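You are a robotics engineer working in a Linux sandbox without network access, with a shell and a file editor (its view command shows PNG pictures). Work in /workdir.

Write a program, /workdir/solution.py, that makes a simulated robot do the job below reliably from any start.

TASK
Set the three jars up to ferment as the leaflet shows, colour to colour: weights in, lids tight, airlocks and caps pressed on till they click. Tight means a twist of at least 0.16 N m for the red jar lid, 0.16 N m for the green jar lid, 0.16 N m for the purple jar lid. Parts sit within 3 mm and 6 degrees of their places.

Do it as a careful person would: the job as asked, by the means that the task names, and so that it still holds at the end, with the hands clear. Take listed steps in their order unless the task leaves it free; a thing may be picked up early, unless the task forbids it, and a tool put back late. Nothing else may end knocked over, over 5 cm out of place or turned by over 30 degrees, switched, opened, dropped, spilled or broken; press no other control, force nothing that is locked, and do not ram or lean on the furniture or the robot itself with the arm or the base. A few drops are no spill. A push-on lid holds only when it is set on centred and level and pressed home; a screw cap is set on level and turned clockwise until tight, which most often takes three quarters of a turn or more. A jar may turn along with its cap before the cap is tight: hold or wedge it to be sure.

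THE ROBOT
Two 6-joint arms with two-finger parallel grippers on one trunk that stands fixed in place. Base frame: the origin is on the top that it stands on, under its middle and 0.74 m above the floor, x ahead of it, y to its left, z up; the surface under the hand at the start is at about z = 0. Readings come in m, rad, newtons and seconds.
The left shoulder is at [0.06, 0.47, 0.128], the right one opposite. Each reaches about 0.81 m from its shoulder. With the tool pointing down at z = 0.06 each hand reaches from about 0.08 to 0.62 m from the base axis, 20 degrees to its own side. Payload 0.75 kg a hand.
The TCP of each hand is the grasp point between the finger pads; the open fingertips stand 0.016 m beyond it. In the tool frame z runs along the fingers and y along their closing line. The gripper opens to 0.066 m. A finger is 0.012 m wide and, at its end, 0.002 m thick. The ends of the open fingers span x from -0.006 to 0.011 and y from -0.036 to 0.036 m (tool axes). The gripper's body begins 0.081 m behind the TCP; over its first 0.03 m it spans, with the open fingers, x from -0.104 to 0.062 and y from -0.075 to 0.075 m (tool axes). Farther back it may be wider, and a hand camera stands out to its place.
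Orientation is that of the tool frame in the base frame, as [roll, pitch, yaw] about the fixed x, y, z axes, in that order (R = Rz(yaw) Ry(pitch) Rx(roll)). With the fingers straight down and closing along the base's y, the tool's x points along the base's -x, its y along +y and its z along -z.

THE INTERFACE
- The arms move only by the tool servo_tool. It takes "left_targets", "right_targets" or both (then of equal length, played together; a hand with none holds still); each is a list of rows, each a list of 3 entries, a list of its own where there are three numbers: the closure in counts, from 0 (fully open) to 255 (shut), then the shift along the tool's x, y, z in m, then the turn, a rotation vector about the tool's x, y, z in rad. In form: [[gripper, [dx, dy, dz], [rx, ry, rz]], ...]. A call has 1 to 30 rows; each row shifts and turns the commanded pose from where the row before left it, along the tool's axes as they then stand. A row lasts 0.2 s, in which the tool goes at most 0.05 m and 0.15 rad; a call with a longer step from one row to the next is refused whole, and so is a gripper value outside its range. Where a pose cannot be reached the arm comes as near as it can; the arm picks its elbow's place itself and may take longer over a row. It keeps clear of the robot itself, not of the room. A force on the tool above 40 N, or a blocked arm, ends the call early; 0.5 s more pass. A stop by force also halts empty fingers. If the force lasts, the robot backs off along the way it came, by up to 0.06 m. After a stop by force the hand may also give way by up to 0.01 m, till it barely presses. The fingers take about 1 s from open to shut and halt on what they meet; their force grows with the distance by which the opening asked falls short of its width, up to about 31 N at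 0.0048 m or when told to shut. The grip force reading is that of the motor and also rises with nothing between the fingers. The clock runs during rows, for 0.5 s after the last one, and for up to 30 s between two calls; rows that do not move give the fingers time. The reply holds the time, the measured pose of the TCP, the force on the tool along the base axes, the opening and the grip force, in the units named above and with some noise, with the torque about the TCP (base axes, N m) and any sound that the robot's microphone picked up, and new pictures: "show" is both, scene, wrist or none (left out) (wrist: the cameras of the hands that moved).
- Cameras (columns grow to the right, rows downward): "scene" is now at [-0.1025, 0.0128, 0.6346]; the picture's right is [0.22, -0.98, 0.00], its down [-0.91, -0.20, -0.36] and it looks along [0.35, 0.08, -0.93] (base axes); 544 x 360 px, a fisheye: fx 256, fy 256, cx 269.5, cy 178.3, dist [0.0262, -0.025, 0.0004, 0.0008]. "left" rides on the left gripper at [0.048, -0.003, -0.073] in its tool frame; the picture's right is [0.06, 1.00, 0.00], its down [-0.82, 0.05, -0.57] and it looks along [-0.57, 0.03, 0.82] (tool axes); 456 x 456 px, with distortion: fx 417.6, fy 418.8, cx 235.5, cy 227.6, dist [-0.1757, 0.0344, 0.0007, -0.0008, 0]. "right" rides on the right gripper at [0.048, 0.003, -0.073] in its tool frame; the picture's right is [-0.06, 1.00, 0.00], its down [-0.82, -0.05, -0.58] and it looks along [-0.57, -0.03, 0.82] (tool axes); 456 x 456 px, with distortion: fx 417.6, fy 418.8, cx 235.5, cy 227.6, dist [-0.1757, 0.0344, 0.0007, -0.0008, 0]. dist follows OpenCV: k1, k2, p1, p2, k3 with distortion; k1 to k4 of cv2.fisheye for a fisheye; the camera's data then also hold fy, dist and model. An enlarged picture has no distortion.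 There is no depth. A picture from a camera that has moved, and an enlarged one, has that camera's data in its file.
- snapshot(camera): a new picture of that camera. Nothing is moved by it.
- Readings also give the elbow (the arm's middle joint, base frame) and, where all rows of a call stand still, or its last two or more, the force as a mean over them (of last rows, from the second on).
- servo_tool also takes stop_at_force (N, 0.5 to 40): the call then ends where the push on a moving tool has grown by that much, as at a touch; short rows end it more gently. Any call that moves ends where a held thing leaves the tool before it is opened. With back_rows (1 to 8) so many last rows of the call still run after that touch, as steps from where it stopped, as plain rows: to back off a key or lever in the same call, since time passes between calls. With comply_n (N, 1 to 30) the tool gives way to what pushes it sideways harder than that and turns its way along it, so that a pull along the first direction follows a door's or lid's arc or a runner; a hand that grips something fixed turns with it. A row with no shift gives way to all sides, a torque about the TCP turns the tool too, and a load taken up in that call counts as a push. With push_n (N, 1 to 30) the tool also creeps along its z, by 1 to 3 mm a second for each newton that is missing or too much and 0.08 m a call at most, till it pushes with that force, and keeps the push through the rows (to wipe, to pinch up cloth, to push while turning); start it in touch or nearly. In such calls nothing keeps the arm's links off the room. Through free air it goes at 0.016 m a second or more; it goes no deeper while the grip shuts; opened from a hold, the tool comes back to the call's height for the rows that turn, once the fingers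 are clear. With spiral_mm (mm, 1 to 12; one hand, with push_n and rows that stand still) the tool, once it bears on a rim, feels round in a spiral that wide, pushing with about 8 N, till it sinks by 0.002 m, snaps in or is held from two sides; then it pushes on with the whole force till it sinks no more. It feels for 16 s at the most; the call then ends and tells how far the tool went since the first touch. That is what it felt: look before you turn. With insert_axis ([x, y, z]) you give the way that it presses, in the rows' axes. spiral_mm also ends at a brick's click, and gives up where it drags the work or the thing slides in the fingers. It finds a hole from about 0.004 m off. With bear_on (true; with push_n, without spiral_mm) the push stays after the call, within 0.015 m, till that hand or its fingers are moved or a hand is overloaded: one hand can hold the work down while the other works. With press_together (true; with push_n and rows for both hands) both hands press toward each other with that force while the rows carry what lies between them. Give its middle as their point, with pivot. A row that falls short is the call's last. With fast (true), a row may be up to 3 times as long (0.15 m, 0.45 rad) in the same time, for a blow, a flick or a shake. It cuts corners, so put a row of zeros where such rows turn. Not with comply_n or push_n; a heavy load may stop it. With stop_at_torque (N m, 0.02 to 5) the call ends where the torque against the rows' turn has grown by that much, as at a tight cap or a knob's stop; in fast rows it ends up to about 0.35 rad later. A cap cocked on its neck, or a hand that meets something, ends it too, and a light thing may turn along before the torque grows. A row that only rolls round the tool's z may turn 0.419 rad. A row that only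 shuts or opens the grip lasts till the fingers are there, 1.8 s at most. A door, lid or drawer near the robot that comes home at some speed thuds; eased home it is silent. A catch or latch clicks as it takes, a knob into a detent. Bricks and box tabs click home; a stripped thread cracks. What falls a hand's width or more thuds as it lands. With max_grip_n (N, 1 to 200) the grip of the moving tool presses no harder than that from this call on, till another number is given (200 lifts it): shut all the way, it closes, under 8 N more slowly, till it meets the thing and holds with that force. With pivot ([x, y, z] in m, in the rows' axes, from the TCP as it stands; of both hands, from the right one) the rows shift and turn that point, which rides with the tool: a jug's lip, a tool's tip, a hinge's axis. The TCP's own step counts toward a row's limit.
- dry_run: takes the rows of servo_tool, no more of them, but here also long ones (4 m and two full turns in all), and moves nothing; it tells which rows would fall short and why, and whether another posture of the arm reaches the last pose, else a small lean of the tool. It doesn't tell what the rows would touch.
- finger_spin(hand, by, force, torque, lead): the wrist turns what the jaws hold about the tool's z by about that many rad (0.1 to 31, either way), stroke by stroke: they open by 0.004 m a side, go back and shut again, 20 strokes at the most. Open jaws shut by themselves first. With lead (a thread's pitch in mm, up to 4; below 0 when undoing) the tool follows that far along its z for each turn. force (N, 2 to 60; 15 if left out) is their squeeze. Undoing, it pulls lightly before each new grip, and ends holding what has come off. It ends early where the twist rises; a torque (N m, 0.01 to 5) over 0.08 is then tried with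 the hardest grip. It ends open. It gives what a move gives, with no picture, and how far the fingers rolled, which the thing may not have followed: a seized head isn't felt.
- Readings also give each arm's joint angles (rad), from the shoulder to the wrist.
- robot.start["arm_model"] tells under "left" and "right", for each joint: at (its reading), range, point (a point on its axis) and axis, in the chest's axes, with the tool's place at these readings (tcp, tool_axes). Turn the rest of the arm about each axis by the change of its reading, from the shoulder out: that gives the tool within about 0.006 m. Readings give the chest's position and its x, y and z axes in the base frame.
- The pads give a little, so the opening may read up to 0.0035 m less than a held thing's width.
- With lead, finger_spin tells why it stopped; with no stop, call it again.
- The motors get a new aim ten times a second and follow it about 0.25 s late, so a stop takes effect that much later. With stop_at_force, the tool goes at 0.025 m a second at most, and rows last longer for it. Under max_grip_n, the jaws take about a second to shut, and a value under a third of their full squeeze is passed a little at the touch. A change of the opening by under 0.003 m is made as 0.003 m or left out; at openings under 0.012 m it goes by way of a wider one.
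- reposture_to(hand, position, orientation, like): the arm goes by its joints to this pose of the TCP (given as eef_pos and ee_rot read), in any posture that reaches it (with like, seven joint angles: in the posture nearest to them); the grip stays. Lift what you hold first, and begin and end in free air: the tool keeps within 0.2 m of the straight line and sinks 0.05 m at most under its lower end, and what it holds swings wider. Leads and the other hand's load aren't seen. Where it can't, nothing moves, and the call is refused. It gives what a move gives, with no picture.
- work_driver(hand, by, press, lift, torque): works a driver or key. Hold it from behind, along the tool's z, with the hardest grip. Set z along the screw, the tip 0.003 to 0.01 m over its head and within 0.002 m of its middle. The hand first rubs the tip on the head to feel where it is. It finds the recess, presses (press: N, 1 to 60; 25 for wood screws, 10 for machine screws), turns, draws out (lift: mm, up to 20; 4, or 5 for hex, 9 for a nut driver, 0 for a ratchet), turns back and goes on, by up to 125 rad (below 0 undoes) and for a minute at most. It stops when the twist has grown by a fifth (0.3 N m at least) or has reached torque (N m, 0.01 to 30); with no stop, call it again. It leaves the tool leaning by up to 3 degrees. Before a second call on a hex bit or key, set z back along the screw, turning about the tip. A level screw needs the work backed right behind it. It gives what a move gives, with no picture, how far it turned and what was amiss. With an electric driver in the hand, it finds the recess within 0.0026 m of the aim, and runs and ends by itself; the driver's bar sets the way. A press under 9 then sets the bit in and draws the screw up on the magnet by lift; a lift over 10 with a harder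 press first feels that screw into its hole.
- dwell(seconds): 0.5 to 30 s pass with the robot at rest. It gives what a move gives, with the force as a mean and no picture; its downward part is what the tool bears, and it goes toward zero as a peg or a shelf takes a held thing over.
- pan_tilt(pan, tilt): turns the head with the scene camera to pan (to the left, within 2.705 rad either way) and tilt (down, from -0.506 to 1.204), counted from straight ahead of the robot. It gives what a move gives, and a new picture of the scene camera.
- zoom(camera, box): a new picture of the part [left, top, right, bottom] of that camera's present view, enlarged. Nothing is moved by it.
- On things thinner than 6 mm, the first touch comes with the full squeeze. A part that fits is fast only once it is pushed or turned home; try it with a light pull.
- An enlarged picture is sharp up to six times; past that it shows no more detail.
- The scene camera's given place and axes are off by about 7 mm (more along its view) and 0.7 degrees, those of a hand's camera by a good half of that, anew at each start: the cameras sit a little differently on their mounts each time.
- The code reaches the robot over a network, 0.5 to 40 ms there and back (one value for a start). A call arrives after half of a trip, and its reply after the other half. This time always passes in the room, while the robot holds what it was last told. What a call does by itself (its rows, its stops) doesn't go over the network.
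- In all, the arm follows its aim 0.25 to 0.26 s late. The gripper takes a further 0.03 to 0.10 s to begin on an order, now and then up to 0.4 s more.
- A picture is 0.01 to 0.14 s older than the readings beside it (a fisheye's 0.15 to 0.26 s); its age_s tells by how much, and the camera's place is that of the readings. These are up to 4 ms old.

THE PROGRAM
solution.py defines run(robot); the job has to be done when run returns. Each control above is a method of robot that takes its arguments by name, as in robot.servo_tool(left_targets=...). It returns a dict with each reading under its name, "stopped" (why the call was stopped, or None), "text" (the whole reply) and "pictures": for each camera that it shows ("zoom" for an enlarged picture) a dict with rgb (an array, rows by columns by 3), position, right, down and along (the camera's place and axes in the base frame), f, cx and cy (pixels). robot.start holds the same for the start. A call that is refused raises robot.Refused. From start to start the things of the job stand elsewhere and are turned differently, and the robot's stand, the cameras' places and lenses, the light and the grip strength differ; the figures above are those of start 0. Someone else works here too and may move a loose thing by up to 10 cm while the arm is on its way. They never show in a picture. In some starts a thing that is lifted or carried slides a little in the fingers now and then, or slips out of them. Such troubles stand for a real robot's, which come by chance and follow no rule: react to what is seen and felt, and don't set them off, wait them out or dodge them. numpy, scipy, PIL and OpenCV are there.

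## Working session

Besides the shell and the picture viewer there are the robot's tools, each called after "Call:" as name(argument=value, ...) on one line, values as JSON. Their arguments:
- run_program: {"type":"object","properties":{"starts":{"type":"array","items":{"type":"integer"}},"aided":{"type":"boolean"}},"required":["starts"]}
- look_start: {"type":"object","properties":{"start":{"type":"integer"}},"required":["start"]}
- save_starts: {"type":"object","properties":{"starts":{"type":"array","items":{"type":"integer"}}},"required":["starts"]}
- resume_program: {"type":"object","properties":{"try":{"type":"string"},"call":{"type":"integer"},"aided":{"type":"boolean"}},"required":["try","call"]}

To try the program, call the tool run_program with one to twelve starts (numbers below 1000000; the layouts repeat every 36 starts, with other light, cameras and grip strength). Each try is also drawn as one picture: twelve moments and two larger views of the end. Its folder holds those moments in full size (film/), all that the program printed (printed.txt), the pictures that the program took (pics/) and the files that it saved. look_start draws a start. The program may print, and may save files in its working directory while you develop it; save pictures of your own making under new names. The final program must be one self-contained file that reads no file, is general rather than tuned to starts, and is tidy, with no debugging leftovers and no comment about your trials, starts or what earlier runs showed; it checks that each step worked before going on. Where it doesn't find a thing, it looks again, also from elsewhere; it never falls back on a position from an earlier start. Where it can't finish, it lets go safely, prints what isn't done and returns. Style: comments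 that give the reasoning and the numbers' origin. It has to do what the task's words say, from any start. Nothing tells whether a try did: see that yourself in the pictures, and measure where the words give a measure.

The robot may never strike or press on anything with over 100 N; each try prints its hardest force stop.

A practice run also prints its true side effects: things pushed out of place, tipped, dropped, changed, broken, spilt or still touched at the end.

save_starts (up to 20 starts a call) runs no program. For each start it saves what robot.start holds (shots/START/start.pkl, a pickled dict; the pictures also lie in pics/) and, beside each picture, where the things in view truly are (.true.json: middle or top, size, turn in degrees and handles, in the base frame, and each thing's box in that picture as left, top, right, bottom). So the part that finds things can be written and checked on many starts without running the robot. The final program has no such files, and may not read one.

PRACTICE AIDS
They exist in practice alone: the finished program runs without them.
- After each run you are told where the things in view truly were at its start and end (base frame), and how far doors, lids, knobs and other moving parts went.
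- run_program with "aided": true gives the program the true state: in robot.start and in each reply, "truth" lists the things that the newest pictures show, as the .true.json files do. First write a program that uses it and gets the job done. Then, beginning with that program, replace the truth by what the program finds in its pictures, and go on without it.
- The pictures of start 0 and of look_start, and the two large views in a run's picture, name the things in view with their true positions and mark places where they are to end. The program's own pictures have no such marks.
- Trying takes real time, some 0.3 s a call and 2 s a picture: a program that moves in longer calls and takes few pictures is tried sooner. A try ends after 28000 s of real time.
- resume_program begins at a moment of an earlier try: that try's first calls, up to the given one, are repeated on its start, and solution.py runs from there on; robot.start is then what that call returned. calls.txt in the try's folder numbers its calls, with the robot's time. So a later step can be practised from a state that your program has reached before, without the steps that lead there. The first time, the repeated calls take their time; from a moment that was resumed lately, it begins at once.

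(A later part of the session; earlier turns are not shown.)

```bash
cd /workdir && cat src/f_find.py src/g_route.py
```

```text
# ---------------------------------------------------------- finding things

# The step in each channel at which an outline counts as fully there.
CONTRAST = {'red': 0.15, 'green': 0.15, 'purple': 0.15, 'pickles': 0.09, 'beets': 0.045, 'glass': 0.05,
            'wood': 0.12, 'rack': 0.2}
# The contrast at which a thing counts as seen. Lids and caps can pass for each
# other and for an airlock's stem, so at first they are taken only with more.
SEEN, SURE = 0.42, {LID: 0.3, CAP: 0.35}


def outline(view, kind, pose):
    edges = kind.edges(apply(inverse(pose), view.eye))
    return placed(edges[edges[:, 9] > 0], pose)


def misfits(matches):
    return np.concatenate([((view.project(points) - found) * normals).sum(1) for view, points, found, normals in matches])


def contrast(view, thing, pose, shifts, hidden):
    """For each shift of the pose: how much of the outline has the thing's
    colour just inside it and not just outside, from 0 to 1."""
    edges = outline(view, thing.kind, pose)
    edges = edges[::len(edges) // 100 + 1]
    pixels, normals = across(view, edges)
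    gap = normals * 2.2 * MM * view.focal[0] / ((pose[:3, 3] - view.eye) @ view.pose[:3, 2])
    pixels = view.project(edges[:, :3] + shifts[:, None])
    channel, full, weights = view.channel(thing.channel), CONTRAST[thing.channel], None
    if thing.kind is AIRLOCK:
        # The bell is pale behind the clear body, and counts less.
        bell = apply(inverse(pose), edges[:, :3])[:, 2] > 36 * MM
        full, weights = np.where(bell, 0.3 * full, full), np.where(bell, 0.6, 1)
    inner, outer = sample(channel, pixels - gap), sample(channel, pixels + gap)
    step = np.clip((np.minimum(inner, 2.5 * full) - np.maximum(outer, -0.5 * full)) / full, -0.3, 1)
    return np.average(np.where(view.shows(pixels) & (sample(hidden, pixels - gap) < 0.5), step, 0.2), 1, weights)


def lying(heading, pitch=0.0, height=16 * MM):
    """An airlock on its side, the axis at its middle so high, its open end raised by pitch."""
    return shift(z=height) @ turn_z(heading) @ turn_y(np.pi / 2 - pitch) @ shift(z=-AIRLOCK.middle[2])


def attitudes(kind, lean):
    """The ways in which a thing may rest on the table."""
    if kind is AIRLOCK:
        return [lying(heading * DEG, lean[0] * DEG, lean[1] * MM) for heading in range(0, 360, 10)]
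    turns = {JAR: range(0, 90, 10), BLOCK: range(0, 180, 4), RACK: [0]}.get(kind, [0])
    return [turn_z(angle * DEG) for angle in turns]


def highest(candidates):
    return max(candidates, key=lambda c: c[1], default=(None, 0.0))


def search(view, thing, world, hidden, near=None, radius=0.0, lean=(0, 16)):
    """The pose on the table that fits the picture best, and its contrast."""
    kind, poses = thing.kind, attitudes(thing.kind, lean)
    low, high = world.table if near is None else np.clip([near[:2] - radius, near[:2] + radius], *world.table)
    pitch = 4 * MM if kind in (JAR, BLOCK, RACK) else 2.5 * MM
    spots = grid(np.arange(low[0], high[0], pitch), np.arange(low[1], high[1], pitch), [apply(poses[0], kind.spot)[2]])
    pixels = view.project(spots)
    # A jar's neck pales its contents in a ring, so three heights are tried.
    probes = spots[:, None] + EZ * np.array([-0.025, 0, 0.04] if kind is JAR else [0])[:, None]
    coloured = sample(view.channel(thing.channel), view.project(probes)).max(1) > 0.5 * CONTRAST[thing.channel]
    spots = spots[coloured & view.shows(pixels) & (sample(hidden, pixels) < 0.5)]
    if kind is not RACK:
        spots = spots[world.distance(spots, [world.block, *world.parts]) > 3 * MM]
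    cells = np.unique(np.round(spots[:, :2] / 0.07) @ [1, 1000], return_inverse=True)[1]

    def best(pose, shifts):
        scores = contrast(view, thing, pose, shifts, hidden)
        return frame(shifts[scores.argmax()]) @ pose, scores.max()

    def polished(pose):
        steps = np.linspace(-0.75, 0.75, 7) * pitch
        turns = [0] if len(poses) == 1 else np.linspace(-6, 6, 5) * DEG
        middle = pose @ shift(*kind.spot)
        return highest(best(nudged(middle, np.r_[0, 0, 0, 0, 0, turn]) @ shift(*-kind.spot), grid(steps, steps, [0]))
                       for turn in turns)
    coarse = [highest(best(frame(group.mean(0) - apply(attitude, kind.spot)) @ attitude, group - group.mean(0))
                      for attitude in poses) for group in (spots[cells == cell] for cell in np.unique(cells))]
    return highest(polished(pose) for pose, _ in sorted(coarse, key=lambda c: -c[1])[:3])


# How far from a guess an edge is sought, in mm, round by round.
COARSE, FINE = (3, 2, 2, 1.2, 0.8, 0.6), (0.9, 0.7, 0.5, 0.4)


def refine(views, thing, pose, spread, world=None, reaches=COARSE):
    """Fits the pose to the edges in the views, by steps about the thing's middle
    of about the given spread. Returns the pose and the share of the outline in
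    view that then lies on an edge. Edges are first taken in the thing's colour,
    which ignores shadows, and last in all colours, which is sharper."""
    kind = thing.kind
    middle, back, step = pose @ shift(*kind.middle), shift(*-kind.middle), np.zeros(6)
    for reach in np.array(reaches) * MM:
        pose, matches, count = nudged(middle, step) @ back, [], 0
        fine = reach < 1 * MM
        for view in views:
            edges = kind.edges(apply(inverse(pose), view.eye))
            edges = edges if fine else edges[edges[:, 9] > 0]
            points = apply(pose, edges[:, :3])
            seen = view.shows(view.project(points))
            if world is not None:
                sight = points[:, None] + unit(view.eye - points)[:, None] * np.arange(4, 130, 5)[:, None] * MM
                seen &= world.distance(sight, [thing]).min(1) > 0
            if not seen.any():
                continue
            edges = edges[seen]
            pixels = max(reach * view.focal[0] / ((middle[:3, 3] - view.eye) @ view.pose[:3, 2]), 1.5)
            found, normals, steps = match_edges(view, placed(edges, pose), round(2 * pixels) / 2, None if fine else thing.channel)
            good = steps > (0.035 if fine else 0.15 * CONTRAST[thing.channel])
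            matches.append((view, edges[good, :3], found[good], normals[good], edges[good, 9] > 0))
            count += edges[:, 9].sum()
        if sum(len(m[1]) for m in matches) < 12:
            return pose, 0.0

        def residuals(x):
            moved = nudged(middle, x) @ back
            return misfits([(m[0], apply(moved, m[1]), m[2], m[3]) for m in matches])
        step, _ = solve(residuals, step, 0, spread, max(pixels / 3, 0.6), 3)
    close = np.abs(residuals(step)) < 1
    return nudged(middle, step) @ back, (close & np.concatenate([m[4] for m in matches])).sum() / max(count, 25)


def support(view, kind, pose, steps, gap):
    """For each small step (shift, turn about the thing's middle) from the pose: the
    share of the thing's edges that lie within gap pixels of a step of colour."""
    edges = placed(kind.edges(apply(inverse(pose), view.eye)), pose)
    edges = edges[view.shows(view.project(edges[:, :3]))]
    if len(edges) < 12:
        return np.zeros(len(steps))
    edges, middle = edges[::len(edges) // 120 + 1], apply(pose, kind.middle)
    turns = Rotation.from_rotvec(steps[:, 3:]).as_matrix()
    pixels = view.project((edges[:, :3] - middle) @ turns.transpose(0, 2, 1) + middle + steps[:, None, :3])
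    gap = gap * across(view, edges)[1]
    step = np.linalg.norm(sample(view.rgb, pixels + gap) - sample(view.rgb, pixels - gap), axis=-1)
    return np.where(view.shows(pixels), step / (step + 0.05), 0.4).mean(1)


def resting(kind, height=1.5 * MM):
    """How far a thing on the table may be off a first guess, for refine()."""
    return np.array([5 * MM, 5 * MM, height, 0.15 * DEG, 0.15 * DEG, (6 if kind in (JAR, AIRLOCK, BLOCK, RACK) else 0.01) * DEG])


def blank(view, hidden, thing):
    """Marks the pixels that a known thing covers, so that nothing else is made of them."""
    for solid in thing.kind.solids:
        pixels = view.project(apply(thing.pose, solid.skin()))
        if np.abs(pixels).max() < 5000:
            hull = cv2.convexHull(np.round(pixels).astype(np.int32))
            cv2.fillConvexPoly(hidden, hull, 1)
            cv2.polylines(hidden, [hull], True, 1, 5)


def find_table(view, world):
    """Draws the table's bounds in to where the map stops being white."""
    x, y = np.arange(0.2, 0.75, 0.004), np.arange(-0.72, 0.72, 0.004)
    rgb = sample(view.rgb, view.project(grid(x, y, [0]))).reshape(len(x), len(y), 3)
    white = (rgb.min(2) > 0.6) & (np.ptp(rgb, axis=2) < 0.15)
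    off = y[(white[x < 0.6].mean(0) < 0.3) & (np.abs(y) > 0.45)]
    beyond = x[(white[:, np.abs(y) < 0.5].mean(1) < 0.5) & (x > 0.55)]
    world.table[:, 1] = off[off < 0].max(initial=-0.7) + 0.01, off[off > 0].min(initial=0.7) - 0.01
    world.table[1, 0] = beyond.min(initial=0.72) - 0.01


def find_leaflet(view):
    """By its print: the digits 5 and 6 and two dark drawings of the rack, with
    blank paper round them (mm to the left of its middle, and up the sheet)."""
    marks = np.array([(191, 127), (91, 127), (25, 57), (0, 53), (-25, 49), (-120, 67), (-150, 67), (-180, 67),
                      (0, 20), (-150, 30), (-150, 100), (-50, 125), (-100, 40), (150, 12), (60, 100), (30, 125)])
    points = apply(turn_y(LEAFLET_LEAN), np.c_[np.zeros(len(marks)), marks] * MM)
    dark = cv2.GaussianBlur(view.channel('dark'), (0, 0), 4)
    places, best, best_pose = grid(np.arange(0.36, 0.7, 0.004), np.arange(-0.35, 0.35, 0.004), [0]), 0, None
    for angle in np.arange(-30, 31, 2) * DEG:
        values = sample(dark, view.project(places[:, None] + apply(turn_z(angle), points)))
        scores = np.sort(values[:, :8])[:, 1:6].mean(1) - np.sort(values[:, 8:])[:, 2:7].mean(1)
        if scores.max() > best:
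            best, best_pose = scores.max(), frame(places[scores.argmax()]) @ turn_z(angle) @ turn_y(LEAFLET_LEAN)
    return best_pose, best


class Head:
    """The scene camera, turned so that it sees the whole table."""

    def __init__(self, robot):
        self.robot, self.correction = robot, np.zeros(6)
        self.wide = View(robot.pan_tilt(pan=0, tilt=1.1)['pictures']['scene'])

    def zoom(self, centre, side):
        corner = np.clip(centre - side / 2, 0, self.wide.size - side)
        return self.robot.zoom(camera='scene', box=[int(k) for k in (*corner, *(corner + side))])['pictures']['zoom']

    def map(self):
        corners = self.wide.project(grid([0, 0.3, 0.64], [-0.62, 0, 0.62], [0, 0.1]))
        low, high = corners.min(0), corners.max(0)
        side = ((high - low) / [4, 2]).max() + 6
        centres = grid(*[np.linspace(a + side / 2, b - side / 2, n) for a, b, n in zip(low, high, (4, 2))])
        view = table_map([self.zoom(centre, side) for centre in centres])
        view.pose = nudged(view.pose, self.correction)
        return view

    def close_up(self, point):
        view = View(self.zoom(self.wide.project(point), 70))
        view.pose = nudged(view.pose, self.correction)
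        return view

    def find_rack(self, view, world):
        """The rack fixes the frame of all later work. It is level and on the
        table, which also corrects the height and lean of this camera."""
        rack, given = world.rack, view.pose
        rack.pose, score = search(view, rack, world, view.hidden, np.array([0.3, 0]), 0.25)
        if score < 0.5:
            raise Trouble('the rack was not found')
        start, x = rack.pose, np.zeros(6)

        def residuals(x):
            self.correction = np.r_[0, 0, x[3:], 0]
            view.pose, rack.pose = nudged(given, self.correction), nudged(start, np.r_[x[:2], 0, 0, 0, x[2]])
            return misfits([(view, apply(rack.pose, local), found, normals)])
        for reach in (8, 5, 3, 2, 2):
            _, points, found, normals = match_rack(view, rack, reach)
            local = apply(inverse(rack.pose), points)
            x, _ = solve(residuals, x, 0, np.array([0.03, 0.03, 3 * DEG, 0.008, 0.7 * DEG, 0.7 * DEG]), max(reach / 4, 0.4))
            residuals(x)


def match_rack(view, rack, reach):
    """A side of the rack that is seen at a glancing angle mirrors the table, so its foot is left out."""
    eye = apply(inverse(rack.pose), view.eye)
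    edges = RACK.edges(eye)
    facing = (unit(eye - edges[:, :3]) * unit(edges[:, 6:9] * [1, 1, 0])).sum(1)
    edges = placed(edges[((edges[:, 2] > 37 * MM) | (facing > 0.3)) & ((edges[:, 9] > 0) | (reach <= 2))], rack.pose)
    found, normals, steps = match_edges(view, edges, reach, 'rack' if reach > 2 else None)
    return view, edges[steps > 0.06, :3], found[steps > 0.06], normals[steps > 0.06]


def in_block(view, thing, world, hidden):
    """An airlock may still stand in one of the block's three holes, on its collar."""
    shifts = grid([0], [-0.07, 0, 0.07], [0]) @ world.block.pose[:3, :3].T
    pose = world.block.pose @ shift(z=13 * MM)
    scores = contrast(view, thing, pose, shifts, hidden)
    return frame(shifts[scores.argmax()]) @ pose, scores.max()


def survey(view, world, things):
    """Finds the things in a map of the table, the surest kinds first. One that
    does not show keeps the place where it was last seen."""
    hidden = view.hidden.copy()
    for thing in [world.rack, *world.parts]:
        if thing.pose is not None and thing not in things:
            blank(view, hidden, thing)
    found = {}

    def take(thing, pose, score):
        found[thing], thing.pose = score, pose
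        if thing.kind is not BLOCK:
            blank(view, hidden, thing)
    things = sorted(things, key=lambda t: (BLOCK, JAR, LID, CAP, AIRLOCK, WEIGHT).index(t.kind))
    nearby = grid(*[np.linspace(-3, 3, 7) * MM] * 2, [0])
    for thing in (t for t in things if t.pose is not None):
        score = contrast(view, thing, thing.pose, nearby, hidden).max()
        if score > max(SEEN, thing.score - 0.15):
            take(thing, thing.pose, score)
    for sure in (True, False):
        for thing in (t for t in things if t not in found):
            pose, score = search(view, thing, world, hidden)
            if thing.kind is AIRLOCK and world.block.pose is not None:
                pose, score = highest([(pose, score), in_block(view, thing, world, hidden)])
            if score > (SURE.get(thing.kind, 0) if sure else 0) + SEEN:
                take(thing, refine([view], thing, pose, resting(thing.kind, 0.1 * MM))[0], score)
                thing.score = score
    return found


# ------------------------------------------------------------------ routes

TRAVEL_ROOM = 0.018


def carried_points(arm):
    return None if arm.held is None else apply(arm.in_hand, arm.held.kind.skin)


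def raised(arm, q, height, inward):
    """The way from q straight up to a height, drawn toward the shoulder by at least inward."""
    start = arm.pose(q)
    toward = unit((SHOULDER[arm.side] - start[:3, 3]) * [1, 1, 0])
    for pull in inward + np.array([0, 0.02, 0.05, 0.09]):
        path = arm.line(nudged(start, np.r_[toward * pull + EZ * max(height - start[2, 3], 0), 0, 0, 0]), start)
        if path is not None:
            return [q, *path]
    return None


def swing(arm, start, goal):
    """The way by the joints; an open jar is kept upright along it."""
    path = list(np.linspace(start, goal, int(np.abs(goal - start).max() / 0.04) + 2))
    if arm.held is not None and arm.held.kind is JAR:
        for i in range(1, len(path) - 1):
            pose = arm.pose(path[i])
            q = arm.joints_for(nudged(pose, np.r_[0, 0, 0, np.cross((pose @ arm.in_hand)[:3, 2], EZ)]))
            if q is None or np.abs(q - path[i]).max() > 0.6:
                return None
            path[i] = q
    return path


def route(world, arm, goal, opening):
    """The lowest clear way to the goal: up, across, down. Low, so that whatever
    slips from the fingers falls as short a way as can be."""
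    carried = carried_points(arm)
    at_ends = world.clearance(arm, [arm.q, goal], opening, carried)
    ends = np.array([arm.pose()[:3, 3], arm.pose(goal)[:3, 3]])
    best, best_room = None, -np.inf
    heights = np.arange(ends[:, 2].min(), 0.36, 0.02)
    for height, inward in sorted(itertools.product(heights, (0, 0.06, 0.14)), key=lambda c: c[0] + 1.5 * c[1]):
        up, down = raised(arm, arm.q, height, inward), raised(arm, goal, height, inward)
        over = up and down and swing(arm, up[-1], down[-1])
        if not over:
            continue
        path = up + over[1:-1] + down[::-1]
        # Near its ends the way can have no more room than the ends have.
        gone = np.linalg.norm(np.array([arm.pose(q)[:3, 3] for q in path])[:, None] - ends, axis=2)
        needed = np.minimum((at_ends - 2 * MM + 0.15 * gone).min(1), TRAVEL_ROOM)
        room = (world.clearance(arm, path, opening, carried) - needed).min()
        if room >= 0:
            return path[1:]
        if room > best_room:
            best, best_room = path[1:], room
    if best_room < -0.012:
        raise Trouble(f'no clear way for the {arm.side} arm')
    return best


def travel(world, arm, goal, **options):
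    if not arm.anchored:
        arm.anchor()
    arm.follow(route(world, arm, goal, max(arm.opening, FULL_OPENING * (1 - arm.grip / 255))), **options)


def parking(arm):
    """High up beside the table, out of the head's sight of it and of the other arm's way."""
    return np.array([0.45 * np.sign(SHOULDER[arm.side][1]), -0.78, 1.87, 0, 1.75, 0])


def park(world, arm):
    if np.abs(arm.q - parking(arm)).max() > 0.1:
        travel(world, arm, parking(arm), pace=0.035)


# ------------------------------------------------------------- calibration
# The hands truly lie degrees off their readings. The rack is screwed down and
# of known size, so each arm looks at it from several sides, and the errors of
# its joints are fitted to those pictures. The fingers' edges, seen in the same
# pictures, tell how the camera sits on the hand.

CAMERA = frame((0.048, 0, -0.073)) @ turn_y(-34.8 * DEG)


def calibration_postures(world, arm, count):
    """Clear postures with the rack in view, as unlike each other as can be."""
    random, found = np.random.default_rng(0), []
    for _ in range(1500):
        heading, tilt, roll, along, far = random.uniform((-np.pi, 0, -np.pi, -0.1, 0.19), (np.pi, 1.05, np.pi, 0.1, 0.3))
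        camera = turn_z(heading) @ turn_y(np.pi - tilt) @ turn_z(roll) @ CAMERA
        camera[:3, 3] = apply(world.rack.pose, (0, along, 0.03)) - far * camera[:3, 2]
        q = arm.joints_for(camera @ inverse(CAMERA)) if camera[2, 2] < -0.6 else None
        if q is not None and q[2] > 0.6 and q[4] > 0.5 and abs(q[3]) < 1.2:
            found.append(q)
    found = np.array(found)[world.clearance(arm, found, FULL_OPENING) > 0.04]
    if len(found) < count:
        raise Trouble(f'the {arm.side} arm has no clear view of the rack')
    scaled, chosen = found / found.std(0), [0]
    while len(chosen) < count:
        chosen.append(np.linalg.norm(scaled[:, None] - scaled[chosen], axis=2).min(1).argmax())
    return sorted(found[chosen], key=lambda q: q[5])


def fit_mount(arm, views):
    for reach in (25, 14, 8, 5, 3, 2):
        matches = []
        for view in views:
            view.pose, edges = nudged(view.given_mount, arm.mount), finger_edges(view.opening)
            view.hidden = np.zeros_like(view.hidden)
            found, normals, steps = match_edges(view, edges, reach, 'dark')
            matches.append((view, edges[steps > 0.3, :3], found[steps > 0.3], normals[steps > 0.3]))

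        def residuals(mount):
            for view in views:
                view.pose = nudged(view.given_mount, mount)
            return misfits(matches)
        arm.mount, _ = solve(residuals, arm.mount, 0, MOUNT_SPREAD, max(reach / 3, 0.4))
    for view in views:
        arm.locate(view)


def aim_at_rack(view, rack):
    """Turns and shifts one view until the rack's outline lies on the picture."""
    start, edges = view.pose, outline(view, RACK, rack.pose)
    wood = cv2.GaussianBlur(view.channel('rack'), (0, 0), 2)
    turns = Rotation.from_rotvec(grid(*[np.arange(-7, 7.1, 1) * DEG] * 3))
    axes = turns.as_matrix() @ start[:3, :3]
    inner, outer = (view.lens((edges[:, :3] + side * 3 * MM * edges[:, 6:9] - view.eye) @ axes) for side in (-1, 1))
    score = ((sample(wood, inner) - sample(wood, outer)) * view.shows(outer)).sum(1)
    step = np.r_[0, 0, 0, turns.as_rotvec()[score.argmax()]]
    for reach in (12, 8, 5, 3):
        view.pose = nudged(start, step)
        match = match_rack(view, rack, reach)

        def residuals(x):
            view.pose = nudged(start, x)
            return misfits([match])
        step, _ = solve(residuals, step, 0, np.r_[np.full(3, 0.015), np.full(3, 0.08)], reach / 4)
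    return match


def fit_arm(arm, views, rack):
    """Returns how far the rack's edges lie off the fit in each view, in pixels."""
    matches = [aim_at_rack(view, rack) for view in views]

    def residuals(error):
        for view in views:
            view.pose = arm.pose(view.q, error) @ view.mount
        return misfits(matches)
    for scale, reach in ((20, 0), (6, 0), (2, 6), (1, 3), (0.6, 2), (0.5, 0)):
        arm.error, _ = solve(residuals, arm.error, 0, ARM_SPREAD, scale)
        residuals(arm.error)
        if reach:
            matches = [match_rack(view, rack, reach) for view in views]
    return np.array([np.median(np.abs(misfits([m]))) if len(m[1]) > 20 else np.inf for m in matches])


def calibrate(world, arm):
    views = []
    for i, q in enumerate(calibration_postures(world, arm, 12)):
        arm.grip = counts((0.066, 0.04, 0.055, 0.025)[i % 4])
        travel(world, arm, q)
        views.append(arm.view())
    fit_mount(arm, views)
    return fit_arm(arm, views, world.rack), views
```

```bash
cd /workdir && cat src/h_plan.py src/i_hands.py
```

```text
# ------------------------------------------------------------------- plans

class Grip:
    """How a kind of part is held (mm and degrees). The point pad of the tool's
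    x-z plane lies on the part's axis at one of the heights, and the tool leans
    off that axis by one of the tilts: the first set for fitting the part, both
    for merely moving it. The fingers open by margin more than its width. rise
    is the straight way down to its place, back the way on which the fingers
    clear it, mass its weight in kg."""

    def __init__(self, width, margin, pad, heights, tilts, more_tilts, rise, back, mass):
        self.width, self.opening, self.rise, self.back = np.array([width, width + margin, rise, back]) * MM
        self.mass = mass
        self.pad, self.heights, self.tilts, self.more_tilts = np.array(pad) * MM, heights, tilts, more_tilts

    def holds(self, fitting):
        """The part's pose in the tool's frame for each way to hold it, with a cost."""
        tilts = self.tilts + (() if fitting else self.more_tilts)
        for (i, height), (k, tilt) in itertools.product(enumerate(self.heights), enumerate(tilts)):
            # A leaning fingertip dips by its half width; low grips make up for that.
            height = height * MM + (height < 20) * 5 * MM * abs(np.sin(tilt * DEG))
            tool = shift(z=height) @ turn_y(np.pi - tilt * DEG) @ shift(-self.pad[0], 0, -self.pad[1])
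            yield 0.3 * i + 0.12 * k, inverse(tool)


LEANS = (12, -12, 24, -24, 36)
GRIPS = {JAR: Grip(56, 10, (2.5, 0), (70,), (0, *LEANS), (), 38, 60, 0.25),
         WEIGHT: Grip(14, 14, (3, 10.5), (17.5,), (0,), LEANS, 28, 24, 0.03),
         LID: Grip(55, 11, (0, 10), (8.5,), (0,), LEANS, 18, 22, 0.01),
         AIRLOCK: Grip(31.6, 13, (3, 6), (50,), (-45, -52, -38, -60, 60, 45, 0, 20), (-90, -75, 75), 16, 40, 0.02),
         CAP: Grip(37.8, 13, (3, 12), (6.5,), (0, *LEANS), (), 18, 20, 0.005)}
# How high each part's origin lies over that of the one that carries it.
SEATS = {JAR: 10 * MM, WEIGHT: 84 * MM, LID: 97 * MM, AIRLOCK: 12 * MM, CAP: 71.5 * MM}
CARRIERS = {WEIGHT: JAR, LID: JAR, AIRLOCK: LID, CAP: AIRLOCK}


def seat(world, part):
    """The pose in which a part is to end."""
    if part.kind is JAR:
        return world.rack.pose @ shift(0, POCKET_Y[part.colour], SEATS[JAR])
    carrier = world.part(CARRIERS[part.kind], part.colour)
    return (carrier.pose if carrier.done else seat(world, carrier)) @ shift(z=SEATS[part.kind])


def strain(q):
    """Grows as the elbow or the wrist straightens and as the rolls near their ends."""
    return (np.exp((JOINT_LOW[2] - q[2]) / 0.2) + np.exp((JOINT_LOW[4] - q[4]) / 0.25)
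            + 0.3 * (q[3] / 1.2) ** 2 + 0.4 * (q[5] / 2.9) ** 4)


def look_offset(kind, in_hand):
    """From the gripping pose back to one where the camera has the whole part in
    view: it sees from 6 to 64 degrees off the fingers' direction."""
    back = 0.09 if kind is JAR else 0.055
    x, _, z = apply(in_hand, kind.middle) - CAMERA[:3, 3]
    return shift(max(x + (z + back) * np.tan(24 * DEG), 0), 0, -back)


def stance(world, arm, part, pose, in_hand, placing, near=None):
    """The best tool pose that holds the part so while it has this pose, turned
    about its axis as suits. The hand must also be able to rise from there and to
    draw back along its fingers. Returns the cost and the tool's pose."""
    grip, found = GRIPS[part.kind], []
    seated = placing and np.linalg.norm(pose[:3, 3] - seat(world, part)[:3, 3]) < 0.02
    rise = grip.rise if seated else 0.012
    back = shift(z=-grip.back)
    last = shift(z=-grip.back / 2) if placing else look_offset(part.kind, in_hand)
    points, _ = hand_points(grip.opening)
    floor = min(apply(pose, part.kind.skin)[:, 2].min(), 0) + 1.5 * MM
    for turn in np.arange(0, 360, 90 if part.kind is JAR else 15) * DEG:
        tool = pose @ turn_z(turn) @ inverse(in_hand)
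        if tool[2, 2] < -0.35 and apply(tool, points)[:, 2].min() > floor:
            joints = [arm.joints_for(p) for p in (tool, shift(z=rise) @ tool, tool @ back, tool @ last)]
            if all(q is not None for q in joints) and np.ptp(joints, axis=0).max() < 1:
                found.append((tool, joints))
    if not found:
        return np.inf, None
    skip = [p for p in world.parts if p is part or (seated and p.done and p.colour == part.colour)]
    rooms = world.clearance(arm, [q for _, joints in found for q in joints], grip.opening, skip=skip, table=0.05)
    costs = []
    for (tool, joints), room in zip(found, rooms.reshape(-1, 4).min(1)):
        cost = 4 * np.exp(-room / 0.006) + max(strain(q) for q in joints) + 2 * abs(tool[2, 1])
        costs.append(np.inf if room < 1.5 * MM else cost + (0 if near is None else np.abs(joints[0] - near).max()))
    return min(costs), found[np.argmin(costs)][0]


def plan(world, arms, part, start, goal, fitting):
    """The best way to bring a part from one pose to another in one go: its cost,
    the arm and the hold. Without a goal, just the best way to pick it up."""
    best = (np.inf, None, None)
    for arm in arms:
        for cost, in_hand in GRIPS[part.kind].holds(fitting):
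            if cost < best[0] and goal is not None:
                cost += stance(world, arm, part, goal, in_hand, True)[0]
            if cost < best[0]:
                cost += stance(world, arm, part, start, in_hand, False)[0]
            if cost < best[0]:
                best = (cost, arm, in_hand)
    return best


def later(world, part):
    """The world as it will be when the part's turn has come."""
    future = copy.copy(world)
    future.parts = [p if p is part else copy.copy(p) for p in world.parts]
    for other in future.parts:
        if KINDS.index(other.kind) < KINDS.index(part.kind) and not other.done:
            other.pose, other.done = seat(future, other), True
    return future


def free_spot(world, arms, part):
    """A place on the table to which the part can be brought, and from which it
    can be fitted in one go when its turn comes."""
    future, goal = later(world, part), seat(world, part)
    able = [arm for arm in arms if any(stance(future, arm, part, goal, in_hand, True)[0] < np.inf
                                       for _, in_hand in GRIPS[part.kind].holds(True))]
    spots = grid(np.arange(0.1, 0.5, 0.02), np.arange(-0.46, 0.47, 0.02), [0.01])
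    room = np.minimum(world.distance(spots, [part]), future.distance(spots + EZ * 0.08, [part]))
    room -= 0.02 * (part.kind is AIRLOCK)
    far = np.min([np.linalg.norm((spots - SHOULDER[arm.side])[:, :2], axis=1) for arm in able], 0, initial=1)
    # Behind the rack the jars would hide it from the head.
    hidden = (spots[:, 0] > goal[0, 3]) & (np.abs(spots[:, 1] - world.rack.pose[1, 3]) < 0.22)
    merit = 4 * np.minimum(room, 0.07) - np.linalg.norm(spots - part.middle, axis=1) - 0.15 * hidden - 2 * np.maximum(far - 0.5, 0)
    best, tried = (np.inf, None), []
    for spot in spots[np.argsort(-merit)][((room > 0.04) & (far < 0.58))[np.argsort(-merit)]] * [1, 1, 0]:
        if any(np.linalg.norm(spot - other) < 0.035 for other in tried):
            continue
        tried.append(spot)
        away = np.arctan2(*(SHOULDER[able[0].side] - spot)[1::-1])
        attitudes = ([lying(away + turn * DEG) for turn in (0, 40, -40, 90, -90, 180)] if part.kind is AIRLOCK
                     else [turn_z(away)])
        for pose in (frame(spot) @ attitude for attitude in attitudes):
            cost = plan(future, able, part, pose, goal, True)[0]
            if cost < min(best[0], EASY):
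                cost += plan(world, arms, part, part.pose, pose, False)[0]
                best = min(best, (cost, pose), key=lambda c: c[0])
        if best[0] < 1.5 + 0.5 * len(tried) or len(tried) > 25:
            break
    if best[1] is None:
        raise Trouble(f'there is no way to bring the {part} nearer')
    return best[1]


# The cost of a plan above which a detour by the table is worth trying.
EASY = 4.5


# ------------------------------------------------------ picking and placing

# An airlock lies flat, across a cap, or with one end up on something: pitch in
# degrees and height of its middle in mm.
AIRLOCK_LEANS = ((0, 16), (0, 30), (-15, 25), (19, 19))


def fitness(views, part, pose):
    return np.mean([contrast(view, part, pose, np.zeros((1, 3)), view.hidden)[0] for view in views])


def sight(world, views, part):
    """The part's pose by the hand's camera: near where it should be, or else as
    far off as someone may have moved it."""
    view, kind = views[-1], part.kind
    hidden = view.hidden.copy()
    for other in world.parts:
        if other is not part and other.pose is not None and other.channel == part.channel and kind is WEIGHT:
            blank(view, hidden, other)
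    spread = resting(kind, 3 * MM)
    if kind is AIRLOCK:
        spread[2:5] = 6 * MM, 6 * DEG, 6 * DEG
    for radius in (0.025, 0.13):
        starts = [search(view, part, world, hidden, apply(part.pose, kind.spot), radius, lean)[0]
                  for lean in AIRLOCK_LEANS[:4 if kind is AIRLOCK else 1]]
        fits = [refine(views, part, start, spread, world) for start in starts + [part.pose] if start is not None]
        pose, score = highest((pose, min(fitness(views, part, pose), 0.25 + share)) for pose, share in fits)
        if score > 0.55:
            return pose
    raise Lost(f'the {part} is not where it was')


def grounded(kind, pose):
    """A part that is seen a little above or below the table lies on it: the rest is the arm's error."""
    gap = apply(pose, kind.skin)[:, 2].min()
    return shift(z=-gap) @ pose if gap < 6 * MM else pose


def approach(world, arm, part, in_hand):
    """Brings the open hand in front of the part, looking until it is lined up. Returns the tool's pose for the grip."""
    kind, back = part.kind, look_offset(part.kind, in_hand)
    tool = stance(world, arm, part, part.pose, in_hand, False)[1]
    arm.grip = 0
    for _ in range(3):
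        views = []
        for aside in ((0.035, -0.035, 0) if kind is AIRLOCK else (0,)):
            q = arm.joints_for(tool @ back @ shift(0, aside, -abs(aside) / 2))
            if not aside or (not views and q is not None and world.clearance(arm, [q], FULL_OPENING)[0] > 0.008):
                travel(world, arm, q)
                views.append(arm.view())
        seen = sight(world, views, part)
        part.pose = grounded(kind, seen)
        tool = stance(world, arm, part, part.pose, in_hand, False, arm.q)[1]
        if tool is None:
            raise Trouble(f'the {part} needs another grip')
        miss = difference(tool @ back, arm.pose())
        if np.linalg.norm(miss[:3]) < 0.02 and np.linalg.norm(miss[3:]) < 20 * DEG:
            return seen @ inverse(part.pose) @ tool
    raise Trouble(f'the {part} seems to be somewhere else at each look')


def holding(arm):
    return arm.held is not None and -5 * MM < arm.opening - GRIPS[arm.held.kind].width < 2.5 * MM


def find_in_hand(view, part, before, doubt):
    """The fingers leave a part free only to slide and to swing in their plane. The less
    the doubt, the more it takes to believe that it has. The view is in the tool's frame."""
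    middle, back = before @ shift(*part.kind.middle), shift(*-part.kind.middle)
    sight = unit((middle[:3, 3] - view.eye) * [1, 0, 1])
    u, w, swing = grid(np.arange(-10, 10.1, 0.5), np.arange(-9, 9.1, 1.5), np.arange(-15, 15.1, 1.5)).T
    steps = np.c_[(np.outer(u, np.cross(EY, sight)) + np.outer(w, sight)) * MM, np.outer(swing, EY) * DEG]
    scale = np.r_[np.full(3, 1 / MM), np.full(3, 0.5 / DEG)]
    scores = support(view, part.kind, before, steps, 2.5) - 0.004 / doubt * np.linalg.norm(steps * scale, axis=1)
    starts = [before]
    for _ in range(5):
        best = steps[scores.argmax()]
        starts.append(nudged(middle, best) @ back)
        scores[np.linalg.norm((steps - best) * scale, axis=1) < 2] = -1
    spread = np.array([1 * MM, 0.4 * MM, 1 * MM, 0.5 * DEG, 1.5 * DEG, 0.7 * DEG])
    fits = [refine([view], part, start, spread, reaches=FINE)[0] for start in starts]
    return highest((pose, support(view, part.kind, pose, np.zeros((1, 6)), 1)[0]
                    - 0.006 / doubt * np.linalg.norm(difference(pose @ inverse(back), middle) * scale)) for pose in fits)


def check_hold(arm, doubt=1.0):
    """Makes sure that the part is still held, and sees how. Returns the picture."""
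    view = arm.view()
    if not holding(arm):
        raise Lost(f'the {arm.held} is not in the fingers')
    outside, view.pose = view.pose, view.mount
    arm.in_hand, _ = find_in_hand(view, arm.held, arm.in_hand, doubt)
    view.pose = outside
    return view


def pick(world, arm, part, in_hand):
    grip = GRIPS[part.kind]
    tool = approach(world, arm, part, in_hand)
    arm.grip = counts(grip.opening)
    short = tool @ shift(z=-grip.back)
    arm.glide(short)
    arm.settle(short, 1 * MM, 2 * MM)
    arm.glide(tool, 0.006)
    arm.settle(tool, 0.8 * MM, 1 * MM, 2)
    arm.set_grip(0)
    arm.held, arm.in_hand, arm.load = part, inverse(arm.pose()) @ tool @ in_hand, grip.mass
    # The fingers centre the part and square it.
    arm.in_hand = frame(arm.in_hand[:3, 3] * [1, 0, 1], in_hand[:3, :3])
    part.pose = None
    arm.glide(shift(z=0.012) @ tool, 0.006)
    check_hold(arm)


def let_go(arm, pose, opening=None):
    """Opens the fingers and draws back along them."""
    part = arm.held
    arm.set_grip(opening or GRIPS[part.kind].opening)
    part.pose, arm.held, arm.load = pose, None, 0.0
    start = arm.pose()
    for back in np.array([1.2, 1, 0.7, 0.4]) * GRIPS[part.kind].back:
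        path = arm.line(start @ shift(z=-back))
        if path is not None:
            return arm.follow(path, 0.008)


def hover(world, arm, goal, rise):
    """Carries the part to that far over its goal. Returns the part's pose at the goal, turned as it is held."""
    part = arm.held
    tool = stance(world, arm, part, goal, arm.in_hand, True)[1]
    if tool is None:
        raise Trouble(f'the {part} cannot be placed as it is held')
    travel(world, arm, arm.joints_for(shift(z=rise) @ tool), pace=0.018 if part.kind is JAR else 0.025)
    return tool @ arm.in_hand


def height_over(arm, goal):
    return (arm.pose() @ arm.in_hand)[2, 3] - goal[2, 3]


def hold_at(arm, goal, height):
    arm.settle(shift(z=height) @ goal @ inverse(arm.in_hand))


def lower(arm, goal, height, pace=0.003):
    """Moves the held part to that height over its goal, if nothing is in the way. Returns the height reached."""
    arm.glide(shift(z=height) @ goal @ inverse(arm.in_hand), pace, learn=False)
    return height_over(arm, goal)


def put_down(world, arm, pose):
    goal = hover(world, arm, pose, 0.012)
    check_hold(arm, 0.5)
    hold_at(arm, goal, 0.010)
    lower(arm, goal, -2 * MM)
    let_go(arm, goal)
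```

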